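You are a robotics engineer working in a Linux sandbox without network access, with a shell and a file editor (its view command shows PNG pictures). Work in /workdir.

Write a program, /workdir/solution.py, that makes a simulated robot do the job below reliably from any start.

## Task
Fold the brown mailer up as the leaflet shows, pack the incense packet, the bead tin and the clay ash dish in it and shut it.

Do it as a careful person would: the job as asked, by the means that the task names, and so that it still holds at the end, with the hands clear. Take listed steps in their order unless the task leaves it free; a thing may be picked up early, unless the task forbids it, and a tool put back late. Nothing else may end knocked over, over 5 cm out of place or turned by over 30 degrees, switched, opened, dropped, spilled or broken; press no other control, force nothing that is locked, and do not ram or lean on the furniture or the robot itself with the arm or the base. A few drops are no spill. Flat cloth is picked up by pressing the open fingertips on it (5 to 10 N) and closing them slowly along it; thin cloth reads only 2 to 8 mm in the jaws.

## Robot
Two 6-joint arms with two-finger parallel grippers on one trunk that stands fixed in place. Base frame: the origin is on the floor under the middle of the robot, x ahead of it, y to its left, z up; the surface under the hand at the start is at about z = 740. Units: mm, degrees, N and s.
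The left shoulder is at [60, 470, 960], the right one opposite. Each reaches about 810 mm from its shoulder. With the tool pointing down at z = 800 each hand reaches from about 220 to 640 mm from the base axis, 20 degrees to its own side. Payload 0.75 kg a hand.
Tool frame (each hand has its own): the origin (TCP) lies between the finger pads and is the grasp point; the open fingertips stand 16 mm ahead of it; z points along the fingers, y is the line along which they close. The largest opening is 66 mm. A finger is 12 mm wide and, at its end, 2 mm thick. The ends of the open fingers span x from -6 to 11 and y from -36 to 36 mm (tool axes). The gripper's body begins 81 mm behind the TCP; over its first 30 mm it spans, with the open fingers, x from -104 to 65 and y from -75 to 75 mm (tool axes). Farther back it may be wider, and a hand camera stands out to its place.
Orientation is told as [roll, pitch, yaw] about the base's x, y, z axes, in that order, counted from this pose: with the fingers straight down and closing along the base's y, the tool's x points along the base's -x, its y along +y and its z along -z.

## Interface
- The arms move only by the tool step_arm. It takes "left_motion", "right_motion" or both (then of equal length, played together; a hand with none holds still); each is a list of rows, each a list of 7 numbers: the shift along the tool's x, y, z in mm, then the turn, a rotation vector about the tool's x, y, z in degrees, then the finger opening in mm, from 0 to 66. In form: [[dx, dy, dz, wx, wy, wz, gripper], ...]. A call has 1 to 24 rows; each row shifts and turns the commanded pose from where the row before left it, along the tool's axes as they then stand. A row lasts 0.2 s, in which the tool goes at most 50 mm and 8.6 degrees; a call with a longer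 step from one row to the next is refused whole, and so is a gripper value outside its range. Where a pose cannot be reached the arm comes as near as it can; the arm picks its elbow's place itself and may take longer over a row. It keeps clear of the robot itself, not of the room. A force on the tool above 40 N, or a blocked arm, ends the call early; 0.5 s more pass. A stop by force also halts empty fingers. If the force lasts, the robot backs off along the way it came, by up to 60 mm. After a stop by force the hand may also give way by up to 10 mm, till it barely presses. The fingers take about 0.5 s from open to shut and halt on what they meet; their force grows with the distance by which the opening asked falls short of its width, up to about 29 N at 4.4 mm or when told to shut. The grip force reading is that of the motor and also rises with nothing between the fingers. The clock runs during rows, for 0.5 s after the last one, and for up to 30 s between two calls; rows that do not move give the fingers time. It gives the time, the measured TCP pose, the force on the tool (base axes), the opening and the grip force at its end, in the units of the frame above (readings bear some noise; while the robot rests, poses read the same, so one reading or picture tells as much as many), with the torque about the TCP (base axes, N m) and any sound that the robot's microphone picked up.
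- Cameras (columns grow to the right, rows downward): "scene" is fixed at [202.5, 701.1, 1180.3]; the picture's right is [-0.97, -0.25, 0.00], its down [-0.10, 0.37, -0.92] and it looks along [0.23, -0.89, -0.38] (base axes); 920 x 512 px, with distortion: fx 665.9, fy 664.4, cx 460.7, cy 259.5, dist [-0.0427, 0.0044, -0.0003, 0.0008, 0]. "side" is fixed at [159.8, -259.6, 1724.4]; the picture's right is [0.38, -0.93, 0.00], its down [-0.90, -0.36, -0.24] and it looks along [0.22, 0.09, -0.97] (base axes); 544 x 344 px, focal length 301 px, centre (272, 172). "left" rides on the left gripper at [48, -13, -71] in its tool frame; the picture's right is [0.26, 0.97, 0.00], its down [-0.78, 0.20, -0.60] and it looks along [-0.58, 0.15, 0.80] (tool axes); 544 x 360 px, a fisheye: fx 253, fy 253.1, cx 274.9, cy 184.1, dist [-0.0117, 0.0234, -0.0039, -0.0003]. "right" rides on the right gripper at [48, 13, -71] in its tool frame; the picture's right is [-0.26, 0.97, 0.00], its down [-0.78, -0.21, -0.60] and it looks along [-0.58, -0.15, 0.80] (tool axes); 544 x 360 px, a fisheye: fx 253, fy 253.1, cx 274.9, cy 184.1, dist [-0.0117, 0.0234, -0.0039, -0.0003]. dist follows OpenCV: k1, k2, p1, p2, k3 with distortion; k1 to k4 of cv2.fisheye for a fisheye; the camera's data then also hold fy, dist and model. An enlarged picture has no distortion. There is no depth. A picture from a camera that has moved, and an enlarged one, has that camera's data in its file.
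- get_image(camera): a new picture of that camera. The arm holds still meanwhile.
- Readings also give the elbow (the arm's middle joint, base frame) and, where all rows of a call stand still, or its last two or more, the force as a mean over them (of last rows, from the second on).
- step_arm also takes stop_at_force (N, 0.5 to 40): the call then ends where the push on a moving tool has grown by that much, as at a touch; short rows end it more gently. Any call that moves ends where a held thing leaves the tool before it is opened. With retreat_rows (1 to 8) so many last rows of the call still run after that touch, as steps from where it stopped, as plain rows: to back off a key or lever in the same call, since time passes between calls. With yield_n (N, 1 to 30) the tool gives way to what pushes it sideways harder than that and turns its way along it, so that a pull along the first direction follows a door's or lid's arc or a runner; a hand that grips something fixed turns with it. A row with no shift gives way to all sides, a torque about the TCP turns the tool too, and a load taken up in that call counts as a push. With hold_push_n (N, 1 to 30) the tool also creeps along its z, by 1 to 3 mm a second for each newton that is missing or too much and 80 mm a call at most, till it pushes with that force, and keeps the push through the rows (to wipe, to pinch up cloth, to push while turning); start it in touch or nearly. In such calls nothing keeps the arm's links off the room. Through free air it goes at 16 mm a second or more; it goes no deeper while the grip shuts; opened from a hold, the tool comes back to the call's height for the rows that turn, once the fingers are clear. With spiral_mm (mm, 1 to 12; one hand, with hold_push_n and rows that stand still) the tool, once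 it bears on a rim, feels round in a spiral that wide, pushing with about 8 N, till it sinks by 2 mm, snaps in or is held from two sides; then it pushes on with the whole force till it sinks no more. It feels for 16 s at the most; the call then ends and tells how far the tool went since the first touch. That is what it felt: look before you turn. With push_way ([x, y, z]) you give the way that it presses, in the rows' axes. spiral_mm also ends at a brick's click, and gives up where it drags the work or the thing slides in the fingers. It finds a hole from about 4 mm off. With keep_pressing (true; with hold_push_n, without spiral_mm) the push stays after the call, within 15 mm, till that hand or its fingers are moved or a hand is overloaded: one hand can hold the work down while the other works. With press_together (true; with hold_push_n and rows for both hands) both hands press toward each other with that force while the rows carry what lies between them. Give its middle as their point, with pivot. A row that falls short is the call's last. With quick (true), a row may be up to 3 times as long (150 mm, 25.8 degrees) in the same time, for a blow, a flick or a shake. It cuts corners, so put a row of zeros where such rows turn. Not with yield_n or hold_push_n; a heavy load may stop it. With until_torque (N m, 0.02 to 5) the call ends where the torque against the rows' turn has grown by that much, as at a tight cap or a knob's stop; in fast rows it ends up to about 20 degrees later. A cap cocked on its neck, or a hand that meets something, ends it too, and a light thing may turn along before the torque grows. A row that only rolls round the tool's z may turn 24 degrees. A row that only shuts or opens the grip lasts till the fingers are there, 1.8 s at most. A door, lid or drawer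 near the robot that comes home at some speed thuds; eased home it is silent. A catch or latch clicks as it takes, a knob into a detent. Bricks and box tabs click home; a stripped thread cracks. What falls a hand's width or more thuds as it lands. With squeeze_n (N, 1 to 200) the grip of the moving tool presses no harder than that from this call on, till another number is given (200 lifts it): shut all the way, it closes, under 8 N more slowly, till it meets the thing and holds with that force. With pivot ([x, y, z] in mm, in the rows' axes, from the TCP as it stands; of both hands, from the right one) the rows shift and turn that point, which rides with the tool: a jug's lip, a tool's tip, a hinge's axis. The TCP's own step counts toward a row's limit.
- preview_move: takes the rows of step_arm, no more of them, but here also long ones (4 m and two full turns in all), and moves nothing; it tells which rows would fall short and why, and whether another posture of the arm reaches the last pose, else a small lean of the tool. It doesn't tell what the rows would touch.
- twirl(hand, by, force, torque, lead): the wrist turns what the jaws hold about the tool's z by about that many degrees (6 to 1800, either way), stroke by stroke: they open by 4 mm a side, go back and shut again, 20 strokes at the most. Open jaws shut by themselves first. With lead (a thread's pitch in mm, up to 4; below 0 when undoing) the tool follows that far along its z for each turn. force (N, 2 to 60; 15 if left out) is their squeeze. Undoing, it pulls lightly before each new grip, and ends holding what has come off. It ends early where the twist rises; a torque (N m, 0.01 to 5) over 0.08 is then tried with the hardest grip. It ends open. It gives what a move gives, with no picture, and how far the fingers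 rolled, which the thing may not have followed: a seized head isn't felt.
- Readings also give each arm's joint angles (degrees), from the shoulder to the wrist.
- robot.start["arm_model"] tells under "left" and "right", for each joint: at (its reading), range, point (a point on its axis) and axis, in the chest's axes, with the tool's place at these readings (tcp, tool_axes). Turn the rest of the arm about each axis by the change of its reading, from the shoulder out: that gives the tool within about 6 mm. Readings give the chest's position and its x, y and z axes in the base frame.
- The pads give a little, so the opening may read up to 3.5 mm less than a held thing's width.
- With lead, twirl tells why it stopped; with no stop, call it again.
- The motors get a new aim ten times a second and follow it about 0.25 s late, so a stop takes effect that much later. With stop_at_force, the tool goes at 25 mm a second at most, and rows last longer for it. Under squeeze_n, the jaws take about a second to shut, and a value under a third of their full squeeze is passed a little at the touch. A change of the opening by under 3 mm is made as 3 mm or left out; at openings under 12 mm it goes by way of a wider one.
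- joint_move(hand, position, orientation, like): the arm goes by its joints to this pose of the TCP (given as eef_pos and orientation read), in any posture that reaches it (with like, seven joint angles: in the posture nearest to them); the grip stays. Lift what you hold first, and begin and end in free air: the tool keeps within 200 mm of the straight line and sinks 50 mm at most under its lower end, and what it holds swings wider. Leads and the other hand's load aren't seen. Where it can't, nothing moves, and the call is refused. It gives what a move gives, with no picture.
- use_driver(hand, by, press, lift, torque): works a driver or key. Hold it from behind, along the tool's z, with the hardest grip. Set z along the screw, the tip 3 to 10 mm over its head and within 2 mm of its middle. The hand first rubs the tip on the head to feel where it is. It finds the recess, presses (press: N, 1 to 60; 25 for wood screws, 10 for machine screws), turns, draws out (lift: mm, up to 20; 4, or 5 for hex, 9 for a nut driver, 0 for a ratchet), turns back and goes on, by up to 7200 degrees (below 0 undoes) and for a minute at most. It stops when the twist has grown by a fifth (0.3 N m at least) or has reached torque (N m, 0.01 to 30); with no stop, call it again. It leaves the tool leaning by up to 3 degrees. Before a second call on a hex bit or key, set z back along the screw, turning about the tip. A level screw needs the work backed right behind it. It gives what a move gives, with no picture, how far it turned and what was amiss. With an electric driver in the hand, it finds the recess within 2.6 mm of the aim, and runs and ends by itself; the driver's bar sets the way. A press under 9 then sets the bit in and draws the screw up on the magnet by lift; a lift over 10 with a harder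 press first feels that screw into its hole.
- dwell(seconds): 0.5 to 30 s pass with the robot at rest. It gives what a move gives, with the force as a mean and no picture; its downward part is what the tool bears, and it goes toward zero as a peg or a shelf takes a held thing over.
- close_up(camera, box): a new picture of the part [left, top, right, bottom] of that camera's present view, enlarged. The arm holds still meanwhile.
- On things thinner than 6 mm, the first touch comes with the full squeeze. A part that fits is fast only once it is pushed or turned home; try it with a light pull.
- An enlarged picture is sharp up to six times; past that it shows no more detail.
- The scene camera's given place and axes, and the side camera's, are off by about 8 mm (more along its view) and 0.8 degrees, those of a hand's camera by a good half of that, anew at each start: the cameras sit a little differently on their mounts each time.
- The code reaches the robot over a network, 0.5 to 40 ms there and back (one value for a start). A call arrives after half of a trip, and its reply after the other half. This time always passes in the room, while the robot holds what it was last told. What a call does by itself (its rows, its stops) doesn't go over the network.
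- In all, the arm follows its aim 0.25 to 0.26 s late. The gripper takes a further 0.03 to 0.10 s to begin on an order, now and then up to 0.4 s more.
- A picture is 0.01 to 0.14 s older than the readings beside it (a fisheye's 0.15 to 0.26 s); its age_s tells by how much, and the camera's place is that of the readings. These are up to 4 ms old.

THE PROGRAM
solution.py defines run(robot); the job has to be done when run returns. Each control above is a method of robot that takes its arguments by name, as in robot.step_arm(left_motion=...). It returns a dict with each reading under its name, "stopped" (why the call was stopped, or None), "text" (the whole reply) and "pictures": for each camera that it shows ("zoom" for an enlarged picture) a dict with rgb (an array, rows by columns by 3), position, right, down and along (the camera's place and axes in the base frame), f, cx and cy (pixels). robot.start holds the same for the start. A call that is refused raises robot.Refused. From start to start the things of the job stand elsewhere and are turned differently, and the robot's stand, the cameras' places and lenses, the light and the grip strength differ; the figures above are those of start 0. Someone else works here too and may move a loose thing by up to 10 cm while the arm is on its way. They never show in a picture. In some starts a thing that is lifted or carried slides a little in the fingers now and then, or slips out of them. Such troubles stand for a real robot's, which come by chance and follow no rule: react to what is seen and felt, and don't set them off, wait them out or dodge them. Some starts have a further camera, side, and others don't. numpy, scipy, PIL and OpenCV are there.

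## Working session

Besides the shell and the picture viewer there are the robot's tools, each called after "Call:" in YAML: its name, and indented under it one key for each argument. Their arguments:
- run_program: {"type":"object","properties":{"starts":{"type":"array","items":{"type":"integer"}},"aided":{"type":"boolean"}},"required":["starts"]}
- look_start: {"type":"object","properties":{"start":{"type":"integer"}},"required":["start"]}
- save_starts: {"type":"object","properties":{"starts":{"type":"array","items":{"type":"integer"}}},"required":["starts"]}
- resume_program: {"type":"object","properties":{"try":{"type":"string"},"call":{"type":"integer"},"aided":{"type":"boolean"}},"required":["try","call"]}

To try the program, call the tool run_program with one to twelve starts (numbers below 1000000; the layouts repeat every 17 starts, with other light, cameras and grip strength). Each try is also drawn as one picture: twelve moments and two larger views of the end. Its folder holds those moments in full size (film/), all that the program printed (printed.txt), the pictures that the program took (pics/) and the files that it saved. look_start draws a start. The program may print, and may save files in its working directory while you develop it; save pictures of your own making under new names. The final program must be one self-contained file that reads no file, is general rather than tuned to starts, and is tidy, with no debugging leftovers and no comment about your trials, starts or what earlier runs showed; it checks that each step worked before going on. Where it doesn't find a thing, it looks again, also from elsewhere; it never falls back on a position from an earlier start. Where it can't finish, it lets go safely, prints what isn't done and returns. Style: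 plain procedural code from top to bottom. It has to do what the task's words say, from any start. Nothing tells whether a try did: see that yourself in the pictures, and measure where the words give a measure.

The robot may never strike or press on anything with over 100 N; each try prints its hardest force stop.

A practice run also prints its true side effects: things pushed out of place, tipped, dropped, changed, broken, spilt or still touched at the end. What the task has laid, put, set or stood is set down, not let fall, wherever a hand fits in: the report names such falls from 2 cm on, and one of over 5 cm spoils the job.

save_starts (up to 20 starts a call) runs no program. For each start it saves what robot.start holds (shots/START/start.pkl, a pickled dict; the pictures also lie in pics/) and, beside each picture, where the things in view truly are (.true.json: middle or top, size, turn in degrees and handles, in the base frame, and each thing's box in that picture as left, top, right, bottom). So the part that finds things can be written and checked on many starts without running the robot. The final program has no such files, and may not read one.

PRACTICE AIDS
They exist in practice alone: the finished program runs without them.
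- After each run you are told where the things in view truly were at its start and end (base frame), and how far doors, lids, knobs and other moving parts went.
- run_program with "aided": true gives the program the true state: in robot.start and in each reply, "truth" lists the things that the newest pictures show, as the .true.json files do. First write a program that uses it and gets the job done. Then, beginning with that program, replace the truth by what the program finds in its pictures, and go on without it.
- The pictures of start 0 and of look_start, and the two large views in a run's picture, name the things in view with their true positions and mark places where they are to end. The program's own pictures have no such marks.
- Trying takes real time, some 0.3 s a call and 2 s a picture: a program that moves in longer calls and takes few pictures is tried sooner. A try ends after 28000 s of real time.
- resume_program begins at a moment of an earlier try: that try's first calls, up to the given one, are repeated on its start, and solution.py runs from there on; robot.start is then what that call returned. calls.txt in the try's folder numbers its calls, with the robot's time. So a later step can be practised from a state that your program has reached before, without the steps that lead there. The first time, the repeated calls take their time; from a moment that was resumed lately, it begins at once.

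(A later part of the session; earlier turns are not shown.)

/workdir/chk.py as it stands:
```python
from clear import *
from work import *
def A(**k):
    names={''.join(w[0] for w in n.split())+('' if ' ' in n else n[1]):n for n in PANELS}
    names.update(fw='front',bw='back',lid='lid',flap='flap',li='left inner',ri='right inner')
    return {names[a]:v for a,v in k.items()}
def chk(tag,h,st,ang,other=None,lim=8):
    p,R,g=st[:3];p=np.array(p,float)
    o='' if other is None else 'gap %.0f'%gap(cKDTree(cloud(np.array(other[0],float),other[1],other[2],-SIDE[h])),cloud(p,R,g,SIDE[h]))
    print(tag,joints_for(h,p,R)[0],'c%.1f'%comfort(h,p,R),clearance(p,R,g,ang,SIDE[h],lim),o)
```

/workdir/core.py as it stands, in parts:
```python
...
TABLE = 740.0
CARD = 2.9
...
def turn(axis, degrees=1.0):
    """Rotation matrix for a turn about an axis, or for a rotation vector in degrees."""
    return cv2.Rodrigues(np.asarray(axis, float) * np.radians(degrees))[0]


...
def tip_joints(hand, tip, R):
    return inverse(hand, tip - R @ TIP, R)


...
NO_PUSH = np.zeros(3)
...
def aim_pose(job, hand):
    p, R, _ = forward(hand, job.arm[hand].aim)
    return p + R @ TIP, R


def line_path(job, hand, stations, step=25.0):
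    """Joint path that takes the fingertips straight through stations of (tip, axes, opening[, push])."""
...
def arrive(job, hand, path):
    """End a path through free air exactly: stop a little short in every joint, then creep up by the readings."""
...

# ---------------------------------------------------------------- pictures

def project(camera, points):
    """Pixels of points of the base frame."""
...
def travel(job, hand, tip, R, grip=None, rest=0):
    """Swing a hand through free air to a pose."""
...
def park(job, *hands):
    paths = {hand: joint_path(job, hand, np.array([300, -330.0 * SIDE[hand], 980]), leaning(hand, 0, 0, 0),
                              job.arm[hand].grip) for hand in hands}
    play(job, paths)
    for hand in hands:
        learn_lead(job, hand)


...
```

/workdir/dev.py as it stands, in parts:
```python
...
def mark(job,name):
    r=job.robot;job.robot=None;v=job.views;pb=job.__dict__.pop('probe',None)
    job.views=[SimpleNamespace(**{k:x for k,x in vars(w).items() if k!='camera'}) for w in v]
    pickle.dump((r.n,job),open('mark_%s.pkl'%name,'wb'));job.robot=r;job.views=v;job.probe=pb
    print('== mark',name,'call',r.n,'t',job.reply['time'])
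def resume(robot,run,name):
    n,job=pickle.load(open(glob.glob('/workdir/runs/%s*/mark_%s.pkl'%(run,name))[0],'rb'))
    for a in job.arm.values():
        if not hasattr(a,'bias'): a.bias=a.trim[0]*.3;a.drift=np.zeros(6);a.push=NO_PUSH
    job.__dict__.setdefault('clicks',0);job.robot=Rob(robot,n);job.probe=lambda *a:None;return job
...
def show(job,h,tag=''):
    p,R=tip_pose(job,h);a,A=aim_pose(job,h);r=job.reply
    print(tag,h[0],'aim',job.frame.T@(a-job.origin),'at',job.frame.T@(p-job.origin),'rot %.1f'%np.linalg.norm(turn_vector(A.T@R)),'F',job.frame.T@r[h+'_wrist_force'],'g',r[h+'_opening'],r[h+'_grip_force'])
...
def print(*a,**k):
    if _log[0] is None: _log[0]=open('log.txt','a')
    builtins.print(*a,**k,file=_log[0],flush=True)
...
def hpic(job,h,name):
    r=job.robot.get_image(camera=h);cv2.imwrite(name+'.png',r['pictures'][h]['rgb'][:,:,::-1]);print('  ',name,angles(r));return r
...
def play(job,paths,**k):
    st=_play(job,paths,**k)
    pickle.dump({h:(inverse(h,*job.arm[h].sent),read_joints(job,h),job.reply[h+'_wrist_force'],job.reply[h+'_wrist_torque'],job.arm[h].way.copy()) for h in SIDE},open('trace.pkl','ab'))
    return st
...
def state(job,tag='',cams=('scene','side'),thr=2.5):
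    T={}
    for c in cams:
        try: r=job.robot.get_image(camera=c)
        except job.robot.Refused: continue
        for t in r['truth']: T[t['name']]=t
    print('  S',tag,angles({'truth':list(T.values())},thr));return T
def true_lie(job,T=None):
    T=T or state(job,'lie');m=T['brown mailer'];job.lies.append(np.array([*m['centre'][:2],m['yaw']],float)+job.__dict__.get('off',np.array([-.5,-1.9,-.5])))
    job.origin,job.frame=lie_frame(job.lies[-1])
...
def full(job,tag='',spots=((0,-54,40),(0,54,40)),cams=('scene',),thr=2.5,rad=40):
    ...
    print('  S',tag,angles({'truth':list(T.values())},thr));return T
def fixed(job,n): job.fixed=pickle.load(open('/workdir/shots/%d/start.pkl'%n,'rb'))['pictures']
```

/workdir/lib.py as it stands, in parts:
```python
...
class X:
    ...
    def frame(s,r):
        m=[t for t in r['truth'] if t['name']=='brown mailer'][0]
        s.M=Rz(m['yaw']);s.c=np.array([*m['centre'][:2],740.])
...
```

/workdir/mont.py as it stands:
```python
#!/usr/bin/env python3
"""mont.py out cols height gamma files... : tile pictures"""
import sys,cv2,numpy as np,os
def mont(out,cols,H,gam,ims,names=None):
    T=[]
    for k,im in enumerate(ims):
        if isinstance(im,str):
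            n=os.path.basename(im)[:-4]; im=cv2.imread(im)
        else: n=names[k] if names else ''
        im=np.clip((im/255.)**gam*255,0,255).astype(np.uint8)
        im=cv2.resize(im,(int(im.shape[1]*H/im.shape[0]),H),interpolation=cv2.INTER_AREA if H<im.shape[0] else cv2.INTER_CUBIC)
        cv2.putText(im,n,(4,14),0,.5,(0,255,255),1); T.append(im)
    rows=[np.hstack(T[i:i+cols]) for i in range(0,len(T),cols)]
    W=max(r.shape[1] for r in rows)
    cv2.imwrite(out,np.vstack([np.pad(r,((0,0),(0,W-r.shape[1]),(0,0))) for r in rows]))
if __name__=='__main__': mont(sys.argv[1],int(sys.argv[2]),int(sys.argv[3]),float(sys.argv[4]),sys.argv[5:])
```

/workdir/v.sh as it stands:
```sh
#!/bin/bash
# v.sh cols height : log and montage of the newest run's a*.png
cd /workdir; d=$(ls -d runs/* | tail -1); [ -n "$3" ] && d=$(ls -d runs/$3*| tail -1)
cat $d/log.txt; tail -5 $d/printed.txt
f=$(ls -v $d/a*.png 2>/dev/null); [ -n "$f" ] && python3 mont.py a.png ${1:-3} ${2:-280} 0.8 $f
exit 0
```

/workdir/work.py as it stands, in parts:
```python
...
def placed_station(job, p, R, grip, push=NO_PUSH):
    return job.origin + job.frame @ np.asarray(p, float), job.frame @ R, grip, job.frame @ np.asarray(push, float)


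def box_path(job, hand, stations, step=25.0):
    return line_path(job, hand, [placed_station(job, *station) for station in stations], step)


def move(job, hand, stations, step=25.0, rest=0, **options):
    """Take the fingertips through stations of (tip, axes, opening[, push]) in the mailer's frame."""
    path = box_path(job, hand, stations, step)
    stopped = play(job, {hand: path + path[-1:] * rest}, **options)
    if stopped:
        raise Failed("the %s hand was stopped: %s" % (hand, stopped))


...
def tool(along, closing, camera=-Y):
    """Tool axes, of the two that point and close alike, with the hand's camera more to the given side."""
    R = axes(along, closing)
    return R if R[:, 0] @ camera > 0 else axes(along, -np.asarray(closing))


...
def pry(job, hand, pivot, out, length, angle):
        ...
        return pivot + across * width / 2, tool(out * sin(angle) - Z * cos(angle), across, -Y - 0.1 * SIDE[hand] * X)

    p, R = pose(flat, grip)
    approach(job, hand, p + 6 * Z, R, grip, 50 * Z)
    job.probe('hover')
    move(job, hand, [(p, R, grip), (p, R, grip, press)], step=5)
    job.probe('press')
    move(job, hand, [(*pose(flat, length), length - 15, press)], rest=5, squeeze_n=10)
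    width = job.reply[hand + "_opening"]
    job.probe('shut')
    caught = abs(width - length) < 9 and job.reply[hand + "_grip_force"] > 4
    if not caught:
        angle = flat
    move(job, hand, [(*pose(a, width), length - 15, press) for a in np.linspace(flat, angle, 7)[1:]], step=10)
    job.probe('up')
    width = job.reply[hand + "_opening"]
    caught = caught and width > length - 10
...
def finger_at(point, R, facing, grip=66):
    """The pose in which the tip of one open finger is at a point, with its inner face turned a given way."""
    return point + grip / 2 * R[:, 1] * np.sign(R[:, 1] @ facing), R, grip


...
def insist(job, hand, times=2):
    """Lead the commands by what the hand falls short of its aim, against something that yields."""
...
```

```bash
cd /workdir && cat > t1.py <<'E'
from chk import *
BOX=A(fw=88,bw=89,lfe=90,lbe=90,rfe=90,rbe=90,lo=90,lt=82,li=98,ro=90,rt=82,ri=98)
def over_floor(x,y,lean,g,tilt=0,z=12):
    R=turn(Y,tilt)@turn(X,lean)@tool(-Z,X,Y)
    return np.array([x,y,CARD+z])+7*R[:,2],R,g
for lean in (14,17,20):
  for y in (0,4,8,12):
    chk('packet %d %d'%(lean,y),'right',over_floor(-22,y,lean,50),BOX,lim=14)
for lean,y in ((22,14),(25,18),(28,20),(28,22),(30,22)):
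    chk('tin %d %d'%(lean,y),'left',over_floor(18,y,lean,56),BOX,lim=14)
for lean,y in ((4,-14),(6,-14),(6,-10),(8,-10),(10,-8)):
    chk('dish %d %d'%(lean,y),'right',over_floor(5,y,lean,56),BOX,lim=14)
E
python3 t1.py; python3 - <<'E'
import json,glob
for n in range(17):
    for f in sorted(glob.glob('/workdir/shots/%d/pics/*.true.json'%n)):
        pass
    T={}
    for f in sorted(glob.glob('/workdir/shots/%d/pics/*.true.json'%n)):
        for t in json.load(open(f))['things']: T[t['name']]=t
    print(n,len(glob.glob('/workdir/shots/%d/pics/*.true.json'%n)),[(k[:8],T[k]['size'],T[k]['yaw']) for k in ('incense packet','bead tin','clay ash dish') if k in T])
E
```

```text
packet 14 0 [  65   62   46  -14   66 -110] c-0.3 ['f+/front 13(d70)', 'f-/front 13(d70)', 'f-/left front ear 11(d62)', 'f-/left outer 14(d62)', 'f-/left top 8(d62)', 'f-/left inner 7(d62)', 'cam/lid 12(d86)'] 
packet 14 4 [  64   62   45  -14   67 -111] c-0.5 ['f-/left front ear 11(d62)', 'f-/left outer 14(d62)', 'f-/left top 8(d62)', 'f-/left inner 7(d62)', 'cam/lid 8(d86)'] 
packet 14 8 [  64   63   44  -14   67 -111] c-0.6 ['f-/left front ear 11(d62)', 'f-/left outer 14(d62)', 'f-/left top 8(d62)', 'f-/left inner 7(d62)', 'cam/lid 4(d86)'] 
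packet 14 12 [  64   63   43  -14   68 -112] c-0.8 ['f-/left front ear 11(d62)', 'f-/left outer 14(d62)', 'f-/left top 8(d62)', 'f-/left inner 7(d62)', 'cam/lid -42(d86)'] 
packet 17 0 [  66   61   49  -17   64 -108] c0.0 ['f+/front 10(d70)', 'f-/front 10(d70)', 'f-/left front ear 11(d62)', 'f-/left outer 14(d62)', 'f-/left top 8(d62)', 'f-/left inner 7(d62)'] 
packet 17 4 [  65   61   48  -17   64 -108] c-0.1 ['f+/front 14(d70)', 'f-/front 14(d70)', 'f-/left front ear 11(d62)', 'f-/left outer 14(d62)', 'f-/left top 8(d62)', 'f-/left inner 7(d62)', 'cam/lid 13(d86)'] 
packet 17 8 [  65   62   47  -17   65 -109] c-0.2 ['f-/left front ear 11(d62)', 'f-/left outer 14(d62)', 'f-/left top 8(d62)', 'f-/left inner 7(d62)', 'cam/lid 9(d86)'] 
packet 17 12 [  65   62   46  -17   65 -109] c-0.4 ['f-/left front ear 11(d62)', 'f-/left outer 14(d62)', 'f-/left top 8(d62)', 'f-/left inner 7(d62)', 'cam/lid 5(d86)'] 
packet 20 0 [  67   60   51  -21   62 -105] c0.3 ['f+/front 7(d70)', 'f-/front 7(d70)', 'f-/left front ear 11(d62)', 'f-/left outer 14(d62)', 'f-/left top 8(d66)', 'f-/left inner 7(d62)'] 
packet 20 4 [  66   60   51  -21   62 -105] c0.2 ['f+/front 10(d74)', 'f-/front 10(d74)', 'f-/left front ear 11(d62)', 'f-/left outer 14(d62)', 'f-/left top 8(d66)', 'f-/left inner 7(d62)'] 
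packet 20 8 [  66   61   50  -21   63 -106] c0.1 ['f-/left front ear 11(d62)', 'f-/left outer 14(d62)', 'f-/left top 8(d66)', 'f-/left inner 7(d62)'] 
packet 20 12 [  65   61   49  -20   63 -106] c-0.0 ['f-/left front ear 11(d62)', 'f-/left outer 14(d62)', 'f-/left top 8(d66)', 'f-/left inner 7(d62)', 'cam/lid 10(d86)'] 
tin 22 14 [  63   49   75  -26   49 -101] c1.7 ['f+/right front ear 12(d62)', 'f+/right top 9(d66)', 'f+/right inner 8(d62)', 'cam/lid 12(d86)'] 
tin 25 18 [ 64  49  76 -31  48 -97] c1.7 ['f+/right front ear 12(d62)', 'f+/right top 9(d66)', 'f+/right inner 8(d62)', 'cam/lid 13(d86)'] 
tin 28 20 [ 64  49  77 -35  47 -93] c1.7 ['f+/right front ear 12(d62)', 'f+/right top 9(d66)', 'f+/right inner 8(d62)', 'rail/right top 12(d91)', 'rail/right inner 13(d91)'] 
tin 28 22 [ 64  49  77 -35  47 -93] c1.7 ['f+/right front ear 12(d62)', 'f+/right top 9(d66)', 'f+/right inner 8(d62)', 'rail/right top 12(d91)', 'rail/right inner 13(d91)', 'cam/lid 14(d86)'] 
tin 30 22 [ 65  49  78 -38  47 -90] c1.7 ['f+/front 14(d87)', 'f+/right front ear 12(d62)', 'f+/right top 9(d70)', 'f+/right inner 8(d62)', 'f-/front 14(d87)', 'rail/right outer 12(d91)', 'rail/right top 10(d91)', 'rail/right inner 11(d91)'] 
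dish 4 -14 [  62   57   54   -4   67 -117] c0.5 ['f+/front 10(d62)', 'f-/front 10(d62)', 'cam/lid 11(d86)'] 
dish 6 -14 [  62   56   56   -6   65 -115] c0.6 ['f+/front 7(d62)', 'f-/front 7(d62)', 'cam/lid 14(d86)'] 
dish 6 -10 [  62   57   55   -6   65 -116] c0.5 ['f+/front 11(d62)', 'f-/front 11(d62)', 'cam/lid 10(d86)'] 
dish 8 -10 [  62   56   57   -8   64 -114] c0.7 ['f+/front 9(d62)', 'f-/front 9(d62)', 'cam/lid 13(d86)'] 
dish 10 -8 [  63   56   58  -10   62 -113] c0.8 ['f+/front 10(d62)', 'f-/front 10(d62)'] 
0 4 [('incense ', [70.0, 44.0, 18.0], -23.0), ('bead tin', [50.0, 50.0, 18.0], -76.0), ('clay ash', [50.0, 48.0, 17.0], -7.0)]
1 4 [('incense ', [70.0, 44.0, 18.0], -134.0), ('bead tin', [50.0, 50.0, 18.0], 30.0), ('clay ash', [50.0, 48.0, 17.0], -139.0)]
2 4 [('incense ', [70.0, 44.0, 18.0], -178.0), ('bead tin', [50.0, 50.0, 18.0], 172.0), ('clay ash', [50.0, 48.0, 17.0], 169.0)]
3 4 [('incense ', [70.0, 44.0, 18.0], 11.0), ('bead tin', [50.0, 50.0, 18.0], 47.0), ('clay ash', [50.0, 48.0, 17.0], 150.0)]
4 4 [('incense ', [70.0, 44.0, 18.0], 145.0), ('bead tin', [50.0, 50.0, 18.0], 32.0), ('clay ash', [50.0, 48.0, 17.0], -143.0)]
5 4 [('incense ', [70.0, 44.0, 18.0], 22.0), ('bead tin', [50.0, 50.0, 18.0], 26.0), ('clay ash', [50.0, 48.0, 17.0], -57.0)]
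6 4 [('incense ', [70.0, 44.0, 18.0], 148.0), ('bead tin', [50.0, 50.0, 18.0], 5.0), ('clay ash', [50.0, 48.0, 17.0], 120.0)]
7 4 [('incense ', [70.0, 44.0, 18.0], 144.0), ('bead tin', [50.0, 50.0, 18.0], -135.0), ('clay ash', [50.0, 48.0, 17.0], 62.0)]
8 4 [('incense ', [70.0, 44.0, 18.0], -31.0), ('bead tin', [50.0, 50.0, 18.0], -144.0), ('clay ash', [50.0, 48.0, 17.0], -173.0)]
9 4 [('incense ', [70.0, 44.0, 18.0], -39.0), ('bead tin', [50.0, 50.0, 18.0], 165.0), ('clay ash', [50.0, 48.0, 17.0], -9.0)]
10 4 [('incense ', [70.0, 44.0, 18.0], 167.0), ('bead tin', [50.0, 50.0, 18.0], -153.0), ('clay ash', [50.0, 48.0, 17.0], -7.0)]
11 4 [('incense ', [70.0, 44.0, 18.0], -144.0), ('bead tin', [50.0, 50.0, 18.0], 75.0), ('clay ash', [50.0, 48.0, 17.0], 34.0)]
12 4 [('incense ', [70.0, 44.0, 18.0], -121.0), ('bead tin', [50.0, 50.0, 18.0], 162.0), ('clay ash', [50.0, 48.0, 17.0], 48.0)]
13 4 [('incense ', [70.0, 44.0, 18.0], -170.0), ('bead tin', [50.0, 50.0, 18.0], -21.0), ('clay ash', [50.0, 48.0, 17.0], 59.0)]
14 4 [('incense ', [70.0, 44.0, 18.0], 97.0), ('bead tin', [50.0, 50.0, 18.0], -60.0), ('clay ash', [50.0, 48.0, 17.0], -9.0)]
15 4 [('incense ', [70.0, 44.0, 18.0], 11.0), ('bead tin', [50.0, 50.0, 18.0], -30.0), ('clay ash', [50.0, 48.0, 17.0], 13.0)]
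16 4 [('incense ', [70.0, 44.0, 18.0], 80.0), ('bead tin', [50.0, 50.0, 18.0], -176.0), ('clay ash', [50.0, 48.0, 17.0], 52.0)]
```

```bash
cd /workdir && cat > pack.py <<'E'
from work import *

# ---------------------------------------------------------------- the things to pack

GRIP_HEIGHT = 11.5


def gripping(centre, R, grip):
    """The pose in which the pads lie on either side of a low thing with its foot's middle at a point."""
    return centre + GRIP_HEIGHT * Z + 7 * R[:, 2], R, grip


def packing_axes(lean, tilt=0.0):
    """Tool axes in the mailer's frame: closing from side to side, leaning away from the standing lid."""
    return turn(Y, tilt) @ turn(X, lean) @ tool(-Z, X, Y)


def pick_axes(job, hand, thing, lean):
    """Of the ways to grip a thing across its width, the one that suits the arm best."""
    def strain(R):
        q = [tip_joints(hand, gripping(thing.place + up * Z, R, 0)[0], R) for up in (0, 80)]
        if not all(map(comfortable, q)):
            return 1000
        return abs(q[0][5] + 60) / 3 + max(60 - q[0][2], q[0][2] - 130, 0)

    yaws = thing.yaw + np.array([90, 270]) if thing.name == "incense packet" else np.arange(0, 360, 15)
    return min((turn(Z, yaw) @ packing_axes(lean) for yaw in yaws), key=strain)


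def pick(job, hand, thing, lean):
    R = pick_axes(job, hand, thing, lean)
    p, _, _ = gripping(thing.place, R, 66)
    travel(job, hand, p + 70 * Z, R, 66)
    arrive(job, hand, line_path(job, hand, [(p + 2 * Z, R, 66)]))
    job.probe("down")
    play(job, {hand: line_path(job, hand, [(p, R, 66), (p, R, 0)]) + [(tip_joints(hand, p, R), 0, NO_PUSH)] * 5}, squeeze_n=18)
    job.probe("shut")
    return play(job, {hand: line_path(job, hand, [(p + 30 * Z, R, 0)], 12)}, carrying=True)


def put_in(job, hand, thing, x, y, lean, shove):
    R, width = packing_axes(lean), job.reply[hand + "_opening"]
    p, _, _ = gripping(np.array([x, y, CARD]), R, 0)
    back = -R[:, 2] / abs(R[2, 2])
    here, axes_here = aim_pose(job, hand)
    play(job, {hand: line_path(job, hand, [(here + 55 * Z, axes_here, 0)])}, carrying=True)
    travel(job, hand, *placed_station(job, p + 85 * back + 10 * Z, R, 0)[:3])
    job.probe("over")
    arrive(job, hand, box_path(job, hand, [(p + 70 * back, R, 0), (p + 5 * back, R, 0)], 16))
    job.probe("in")
    move(job, hand, [(p, R, 0), (p, R, 0, -4 * Z)], step=5)
    job.probe("set")
    grip = thing.width + 7
    move(job, hand, [(p, R, grip, -2 * Z), (p, R, grip), (p, R, grip)], squeeze_n=200)
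    if shove:
        s = np.sign(shove)
        near = p - s * grip / 2 * X + 2 * Z

        def pose(tilt, way):
            return finger_at(near + s * way * X, packing_axes(lean, -s * tilt), s * X, grip)

        move(job, hand, [pose(10, 0), pose(22, 5), pose(22, abs(shove) + 3.5)], step=8)
        insist(job, hand)
        job.probe("shoved")
        p, R, _ = pose(22, abs(shove) - 3)
        move(job, hand, [(p, R, grip)])
    move(job, hand, [(p - 95 * R[:, 2], R, grip)])
E
cat >> dev.py <<'E'
import pack
pack.play=play
from pack import *
def true_thing(job,name,T=None):
    T=T or state(job,'things');t=T[name]
    return SimpleNamespace(name=name,place=np.array([*t['centre'][:2],TABLE],float),yaw=t['yaw'],width=44 if 'packet' in name else 50)
def things(job,T):
    for n in ('incense packet','bead tin','clay ash dish'):
        if n in T: print('    ',n,job.frame.T@(np.array(T[n]['centre'])-job.origin),'yaw',(T[n]['yaw']-job.lies[-1][2])%180,'tilt',T[n]['tilt'])
E
cat > solution.py <<'E'
import sys; sys.path.insert(0,'/workdir')
from dev import *
def run(robot):
    job=resume(robot,'065_start4','box');fixed(job,4)
    job.h='left'
    def pr(t): show(job,job.h,t)
    job.probe=pr
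    T=full(job,'start',cams=('scene','side'));true_lie(job,T);print(job.lies[-1],list(T))
    places={'incense packet':(321,-357,145),'bead tin':(567,291,32),'clay ash dish':(567,-237,0)}
    for k,(name,h,x,y,lean,shove) in enumerate((('incense packet','right',-18,6,19,-34),('bead tin','left',16,19,26,33),('clay ash dish','right',5,-12,6,0))):
        job.h=h;a=places[name]
        th=SimpleNamespace(name=name,place=np.array([a[0],a[1],TABLE],float),yaw=a[2],width=44 if 'packet' in name else 50)
        print(pick(job,h,th,lean));hpic(job,h,'a%d0'%k)
        put_in(job,h,th,x,y,lean,shove);hpic(job,h,'a%d1'%k);things(job,{t['name']:t for t in job.robot.last['truth']})
        park(job,h);T=state(job);things(job,T);true_lie(job,T)
    mark(job,'packed')
E
```

```text
(no output)
```

Call:
resume_program:
  try: "065_start4"
  call: 329
  aided: true

```text
start 4: the program crashed; ended at 658 s after 70 calls; force stops 0; side effects: mailer lid is still touched; mailer right dust is still touched; mailer left dust is still touched; mailer left roll is still touched; order dish was dropped, not set down; clay ash dish was let fall 8 cm into its place; picture: runs/070_start4/film.png
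truly, at the start (base frame, mm): brown mailer middle [373.0, -67.0, 741.0], turned -77.0 degrees; incense packet middle [321.0, -357.0, 749.0], turned 145.0 degrees; brown mailer inside top [377.0, -66.0, 743.0], turned -77.0 degrees; bead tin middle [567.0, 291.0, 749.0], turned 32.0 degrees; clay ash dish middle [567.0, -237.0, 748.0], turned -143.0 degrees; brown mailer left outer wall middle [345.0, 55.0, 741.0], turned to -0.0 degrees (shut 90.0, open 0.0); brown mailer left wall top middle [337.0, 89.0, 741.0], turned to 0.0 degrees (shut 90.0, open 0.0); brown mailer left inner wall middle [329.0, 122.0, 741.0], turned to 0.0 degrees (shut 90.0, open 0.0); brown mailer left back ear middle [429.0, 63.0, 741.0], turned to 0.0 degrees (shut 90.0, open 0.0); brown mailer left front ear middle [265.0, 25.0, 741.0], turned to -0.0 degrees (shut 90.0, open 0.0); brown mailer right front ear middle [317.0, -197.0, 741.0], turned to -0.0 degrees (shut 90.0, open 0.0); brown mailer right wall top middle [410.0, -222.0, 741.0], turned to 0.0 degrees (shut 90.0, open 0.0); brown mailer right outer wall middle [402.0, -188.0, 741.0], turned to -0.0 degrees (shut 90.0, open 0.0); brown mailer right inner wall middle [418.0, -256.0, 741.0], turned to 0.0 degrees (shut 90.0, open 0.0); brown mailer back wall middle [457.0, -47.0, 741.0], turned to -0.0 degrees (shut 90.0, open 0.0); brown mailer front wall middle [290.0, -86.0, 741.0], turned to 0.0 degrees (shut 90.0, open 0.0)
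truly, at the end (base frame, mm): brown mailer inside top [205.0, -20.0, 716.0], turned -90.0 degrees; bead tin middle [390.0, -14.0, 749.0], turned -51.0 degrees; clay ash dish middle [263.0, -32.0, 754.0], turned -58.0 degrees; brown mailer left lid wing middle [173.0, 86.0, 837.0], turned to -0.5 degrees (shut 90.0, open 0.0); clay trunk middle [420.0, -463.0, 810.0], turned -90.0 degrees; brown mailer right lid wing middle [173.0, -125.0, 837.0], turned to -1.1 degrees (shut 90.0, open 0.0); clay bough middle [475.0, -405.0, 784.0], turned 0.0 degrees; brown mailer left wall top middle [164.0, 71.0, 762.0], turned to 81.2 degrees (shut 90.0, open 0.0); brown mailer left outer wall middle [183.0, 74.0, 737.0], turned to 89.6 degrees (shut 90.0, open 0.0); brown mailer left inner wall middle [183.0, 67.0, 738.0], turned to 98.1 degrees (shut 90.0, open 0.0); clay wreath middle [517.0, -463.0, 809.0], turned 0.0 degrees; brown mailer tuck flap middle [123.0, -20.0, 899.0], turned to -0.0 degrees (shut 90.0, open 0.0); pegged painting block middle [475.0, -435.0, 756.0], turned -90.0 degrees; brown mailer lid middle [173.0, -20.0, 836.0], turned to -0.1 degrees (shut 90.0, open 0.0); brown mailer right back ear middle [208.0, -110.0, 755.0], turned to 89.5 degrees (shut 90.0, open 0.0); brown mailer right wall top middle [164.0, -110.0, 762.0], turned to 82.6 degrees (shut 90.0, open 0.0)
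truly, parts that move: brown mailer left outer wall turns from 90 (shut) to 0 (open) degrees: -0 at the start, -0 to 89.6 on the way, 89.6 at the end; brown mailer left wall top turns from 90 (shut) to 0 (open) degrees: 0 at the start, 0 to 81.2 on the way, 81.2 at the end; brown mailer left inner wall turns from 90 (shut) to 0 (open) degrees: 0 at the start, 0 to 98.2 on the way, 98.1 at the end; brown mailer left back ear turns from 90 (shut) to 0 (open) degrees: 0 at the start, 0 to 89.5 on the way, 89.5 at the end; brown mailer left front ear turns from 90 (shut) to 0 (open) degrees: -0 at the start, -0 to 89.5 on the way, 89.5 at the end; brown mailer right front ear turns from 90 (shut) to 0 (open) degrees: -0 at the start, -0 to -0 on the way, -0 at the end; brown mailer right wall top turns from 90 (shut) to 0 (open) degrees: 0 at the start, 0 to 82.6 on the way, 82.6 at the end; brown mailer right outer wall turns from 90 (shut) to 0 (open) degrees: -0 at the start, -0 to 89.6 on the way, 89.6 at the end
Traceback (most recent call last):
  File "solution.py", line 15, in run
    park(job,h);T=state(job);things(job,T);true_lie(job,T)
                                           ~~~~~~~~^^^^^^^
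  File "/workdir/dev.py", line 123, in true_lie
    T=T or state(job,'lie');m=T['brown mailer'];job.lies.append(np.array([*m['centre'][:2],m['yaw']],float)+job.__dict__.get('off',np.array([-.5,-1.9,-.5])))
                              ~^^^^^^^^^^^^^^^^
KeyError: 'brown mailer'
```

```bash
cd /workdir && ./v.sh 3 300
```

```text
  S start lwt=81.1 low=89.6 liw=98.2 lbe=89.5 rwt=82.6 [([375.0, 26.0, 741.0], -90.0, 0)]
[374.5  24.1 -90.5] ['brown mailer', 'incense packet', 'brown mailer inside', 'bead tin', 'clay ash dish', 'clay trunk', 'brown mailer left lid wing', 'clay bough', 'brown mailer left wall top', 'brown mailer right lid wing', 'clay wreath', 'pegged painting block', 'brown mailer left outer wall', 'brown mailer left inner wall', 'brown mailer left back ear', 'brown mailer right wall top']
down r aim [382.5 -48.1   6.8] at [382.5 -48.1   6.8] rot 0.0 F [-1.3  0.1  0.6] g 66.0 0.1
shut r aim [382.8 -48.3   4.9] at [382.9 -45.6   5.2] rot 0.4 F [ 0.8 -2.1  4.6] g 42.8 14.8
None
   a00 row=89.6 rwt=82.6 riw=96.7 lwt=81.1 rbe=89.5 [([375.0, 26.0, 741.0], -90.0, 0)]
over r aim [-17.3 -25.1 103.7] at [-17.3 -25.1 103.7] rot 0.0 F [ 5.1 -2.4 -1.3] g 42.8 15.1
in r aim [-17.    6.6  10.6] at [-17.    6.6  10.6] rot 0.0 F [ 5.2 -3.1  2. ] g 42.8 15.6
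set r aim [-18.    8.3   7.8] at [-19.    8.3   9.1] rot 0.3 F [ 4.2 -3.   5.8] g 42.8 15.3
shoved r aim [-53.6   8.3  19.3] at [-51.4   8.2  19.1] rot 0.6 F [ 3.3 -1.8  1.4] g 50.8 0.1
   a01 fw=89.4 lwt=81.1 rwt=82.6 bw=89.5 lfe=89.5 liw=98.2 riw=96.7 low=89.6 row=89.6 [([376.0, 35.0, 741.0], -86.0, 0)]
     incense packet [-52.9   4.   12. ] yaw 89.5 tilt 0
     bead tin [-268.6  190.2    9. ] yaw 122.5 tilt 0
     clay ash dish [259.4 194.8   8. ] yaw 127.5 tilt 0
  S  lwt=81.1 lfe=89.5 low=89.6 liw=98.2 lbe=89.5 [([376.0, 35.0, 741.0], -86.0, 0)]
     incense packet [-52.9   4.   12. ] yaw 89.5 tilt 0
     bead tin [-268.6  190.2    9. ] yaw 122.5 tilt 0
     clay ash dish [259.4 194.8   8. ] yaw 127.5 tilt 0
down l aim [-247.9  209.5    7.6] at [-247.9  209.5    7.6] rot 0.0 F [-0.6 -0.2  0.4] g 66.0 0.1
shut l aim [-248.6  207.9    5.2] at [-249.1  206.9    5.3] rot 0.4 F [-0.6 -1.8  4.3] g 48.4 16.9
None
   a10 lbe=89.5 low=89.6 lwt=81.1 liw=98.2 lfe=89.5 bw=89.5 [([376.0, 35.0, 741.0], -86.0, 0)]
over l aim [ 15.5 -19.3 102.4] at [ 15.5 -19.3 102.4] rot 0.0 F [ 4.7  1.9 -1.8] g 48.4 16.4
in l aim [17.4 19.9 14. ] at [17.4 19.9 14. ] rot 0.0 F [-3.2 -1.4  0.1] g 48.4 17.2
set l aim [16.  22.1  8.1] at [13.9 21.3  4.6] rot 0.5 F [-3.4 -2.7  3.7] g 48.4 17.0
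shoved l aim [50.4 22.1 20.8] at [50.2 22.6 20.5] rot 0.2 F [-3.5 -0.8  1.1] g 57.4 0.0
   a11 bw=90.2 lbe=89.5 llw=-0.5 liw=98.1 low=89.6 lwt=81.1 rbe=89.5 rlw=-1.2 lfe=89.5 [([204.0, -19.0, 713.0], -90.0, 39)]
     incense packet [  -5.7 -192.5  -30. ] yaw 86.5 tilt 39
     bead tin [47.9 11.6  9. ] yaw 35.5 tilt 0
     clay ash dish [281.3 174.7   8. ] yaw 123.5 tilt 0
  S  rbe=89.5 rwt=82.6 row=89.6 riw=96.7 lbe=89.5 [([204.0, -19.0, 713.0], -90.0, 39)]
     incense packet [  -5.7 -192.5  -30. ] yaw 86.5 tilt 39
     bead tin [47.9 11.6  9. ] yaw 35.5 tilt 0
     clay ash dish [281.3 174.7   8. ] yaw 123.5 tilt 0
down r aim [213.4 364.6   5.8] at [213.4 364.6   5.8] rot 0.0 F [ 0.1 -0.6  0.8] g 65.7 0.1
shut r aim [213.7 365.4   4.5] at [213.8 366.6   5.1] rot 0.5 F [ 2.4 -5.7  0.8] g 48.4 16.9
None
   a20 llw=-0.5 lwt=81.1 rbe=89.5 low=89.6 liw=98.1 bw=90.1 row=89.6 []
over r aim [  6.3 -12.2 102.9] at [  6.3 -12.2 102.9] rot 0.0 F [-4.6  2.4 -0.8] g 48.4 17.7
   [388] SHORT ["right hand out of reach, approached as far as the arm can: row 1 (row 1: the arm would meet the robot's body; short by 6.0 mm and 0.0 degrees)"]
   [390] SHORT ["right hand out of reach, approached as far as the arm can: row 1 (row 1: the arm would meet the robot's body; short by 22.0 mm and 0.0 degrees)"]
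   [391] SHORT ["right hand out of reach, approached as far as the arm can: row 1 (row 1: the arm would meet the robot's body; short by 4.0 mm and 0.0 degrees)"]
in r aim [14.2 -9.6 94. ] at [14.2 -9.6 94. ] rot 0.0 F [-3.2  4.7  2. ] g 48.4 16.7
   [392] SHORT ["right hand out of reach, approached as far as the arm can: row 18 (row 18: the arm would meet the robot's body; short by 4.0 mm and 0.0 degrees)"]
set r aim [  5.  -11.3   7.4] at [ 12.9 -18.9  93.9] rot 1.2 F [ 1.6 -0.5  2. ] g 48.4 16.8
   a21 rlw=-1.1 llw=-0.5 bw=90.1 rwt=82.6 lwt=81.2 rbe=89.5 riw=96.7 row=89.6 liw=98.1 low=89.6 []
     bead tin [ -8.5 186.4   9. ] yaw 39.5 tilt 0
     clay ash dish [10.6 59.6 14. ] yaw 31.5 tilt 20
  S  lwt=81.2 low=89.6 liw=98.1 rbe=89.5 rwt=82.6 bw=90.1 []
     bead tin [ -8.5 186.4   9. ] yaw 39.5 tilt 0
     clay ash dish [10.6 59.6 14. ] yaw 32.5 tilt 19
                                           ~~~~~~~~^^^^^^^
  File "/workdir/dev.py", line 123, in true_lie
    T=T or state(job,'lie');m=T['brown mailer'];job.lies.append(np.array([*m['centre'][:2],m['yaw']],float)+job.__dict__.get('off',np.array([-.5,-1.9,-.5])))
                              ~^^^^^^^^^^^^^^^^
KeyError: 'brown mailer'
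```

View /workdir/runs/070_start4/film.png

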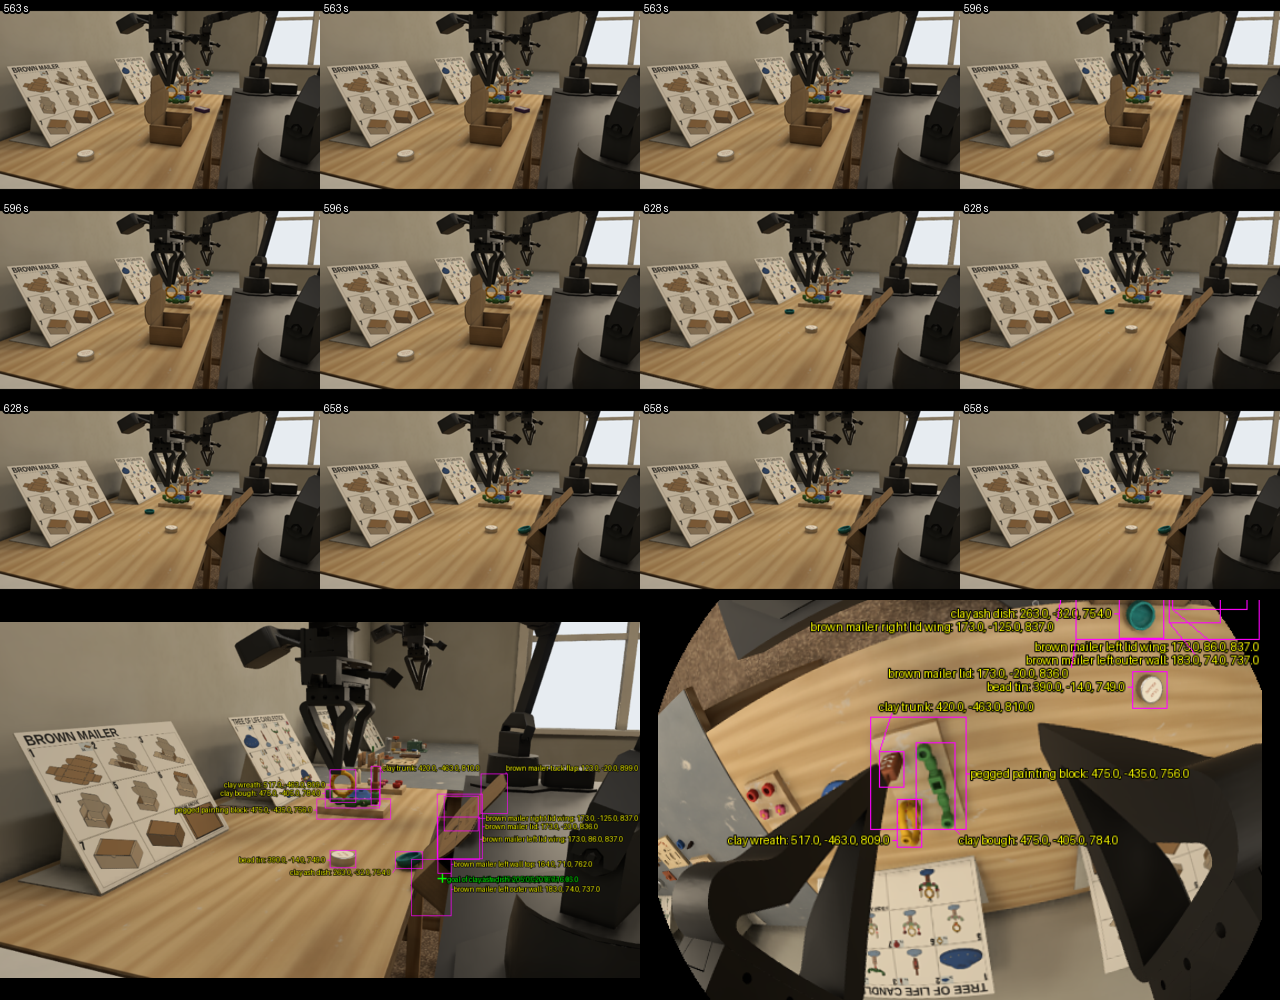

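View /workdir/a.png

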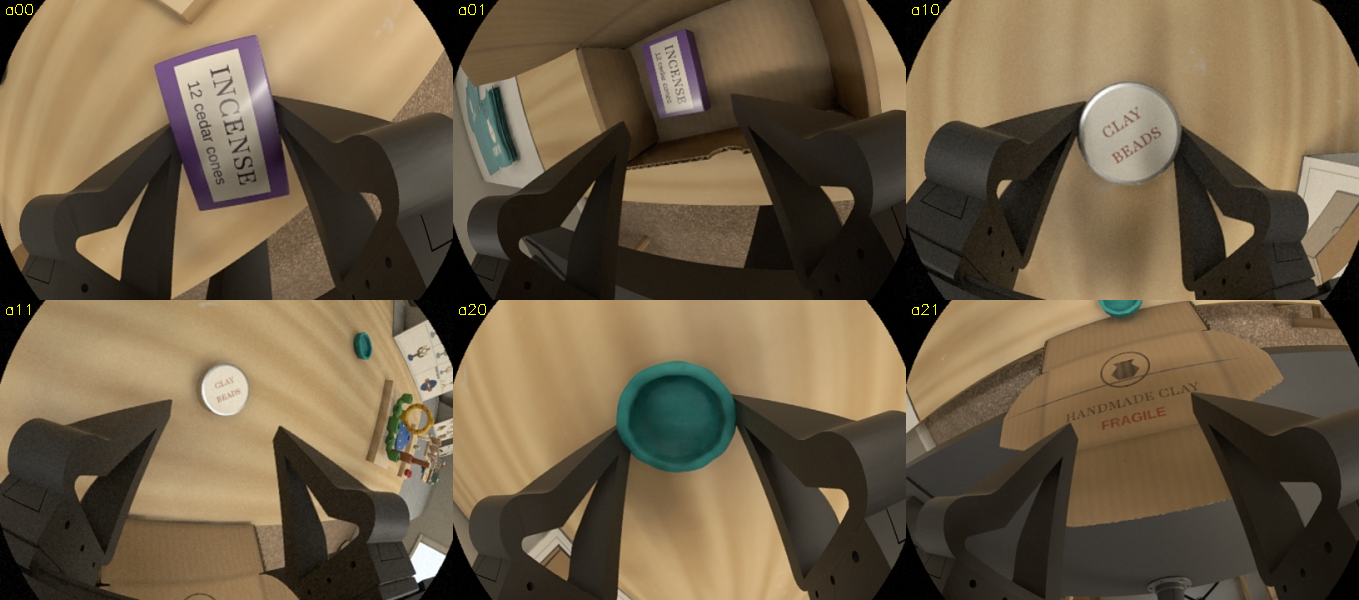

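```bash
cd /workdir && cat > t2.py <<'E'
import json,glob,numpy as np,cv2,pickle
from core import *
np.set_printoptions(precision=0,suppress=True,linewidth=200)
tiles=[]
for n in range(17):
    T={}
    for f in sorted(glob.glob('/workdir/shots/%d/pics/*.true.json'%n)):
        for t in json.load(open(f))['things']: T[t['name']]=t
    print(n,[(k,T[k]['centre'],T[k].get('size'),T[k].get('yaw')) for k in T if 'mailer' not in k and k not in('incense packet','bead tin','clay ash dish')][:5])
    S=pickle.load(open('shots/%d/start.pkl'%n,'rb'));cam=S['pictures']['side']
    xs,ys=np.arange(800,120,-3.),np.arange(600,-800,-3.)
    G=np.stack(np.broadcast_arrays(xs[:,None],ys[None,:],TABLE),-1);px=project(cam,G).astype(np.float32)
    im=cv2.remap(cam['rgb'],px[...,0],px[...,1],cv2.INTER_LINEAR)[:,:,::-1].copy();cv2.putText(im,str(n),(5,20),0,.7,(0,255,255),2);tiles.append(im)
tiles.append(tiles[0]*0)
cv2.imwrite('a.png',np.vstack([np.hstack(tiles[i:i+3]) for i in range(0,18,3)]))
E
python3 t2.py
```

```text
0 [('clay bough', [425.0, -505.0, 784.0], [154.0, 22.0, 44.0], 0.0), ('clay trunk', [370.0, -563.0, 810.0], [30.0, 20.0, 124.0], -90.0), ('clay wreath', [467.0, -563.0, 809.0], [76.0, 22.0, 95.0], 0.0), ('pegged painting block', [425.0, -535.0, 756.0], [110.0, 190.0, 32.0], -90.0)]
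1 [('clay bough', [475.0, -505.0, 784.0], [154.0, 22.0, 44.0], 0.0)]
2 []
3 [('clay trunk', [420.0, -563.0, 810.0], [30.0, 20.0, 124.0], -90.0), ('clay bough', [475.0, -505.0, 784.0], [154.0, 22.0, 44.0], 0.0), ('clay wreath', [517.0, -563.0, 809.0], [76.0, 22.0, 95.0], 0.0), ('pegged painting block', [475.0, -535.0, 756.0], [110.0, 190.0, 32.0], -90.0)]
4 []
5 []
6 []
7 [('clay bough', [425.0, -505.0, 784.0], [154.0, 22.0, 44.0], 0.0)]
8 [('clay bough', [475.0, -455.0, 784.0], [154.0, 22.0, 44.0], 0.0), ('clay trunk', [420.0, -513.0, 810.0], [30.0, 20.0, 124.0], -90.0)]
9 []
10 [('clay trunk', [420.0, -513.0, 810.0], [30.0, 20.0, 124.0], -90.0), ('clay bough', [475.0, -455.0, 784.0], [154.0, 22.0, 44.0], 0.0), ('clay wreath', [517.0, -513.0, 809.0], [76.0, 22.0, 95.0], 0.0)]
11 [('clay bough', [425.0, -505.0, 784.0], [154.0, 22.0, 44.0], 0.0)]
12 [('clay bough', [475.0, -555.0, 784.0], [154.0, 22.0, 44.0], 0.0)]
13 []
14 [('clay bough', [425.0, -355.0, 784.0], [154.0, 22.0, 44.0], 0.0), ('clay wreath', [467.0, -413.0, 809.0], [76.0, 22.0, 95.0], 0.0)]
15 [('clay bough', [425.0, -555.0, 784.0], [154.0, 22.0, 44.0], 0.0), ('clay trunk', [370.0, -613.0, 810.0], [30.0, 20.0, 124.0], -90.0), ('clay wreath', [467.0, -613.0, 809.0], [76.0, 22.0, 95.0], 0.0), ('pegged painting block', [425.0, -585.0, 756.0], [110.0, 190.0, 32.0], -90.0)]
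16 []
```

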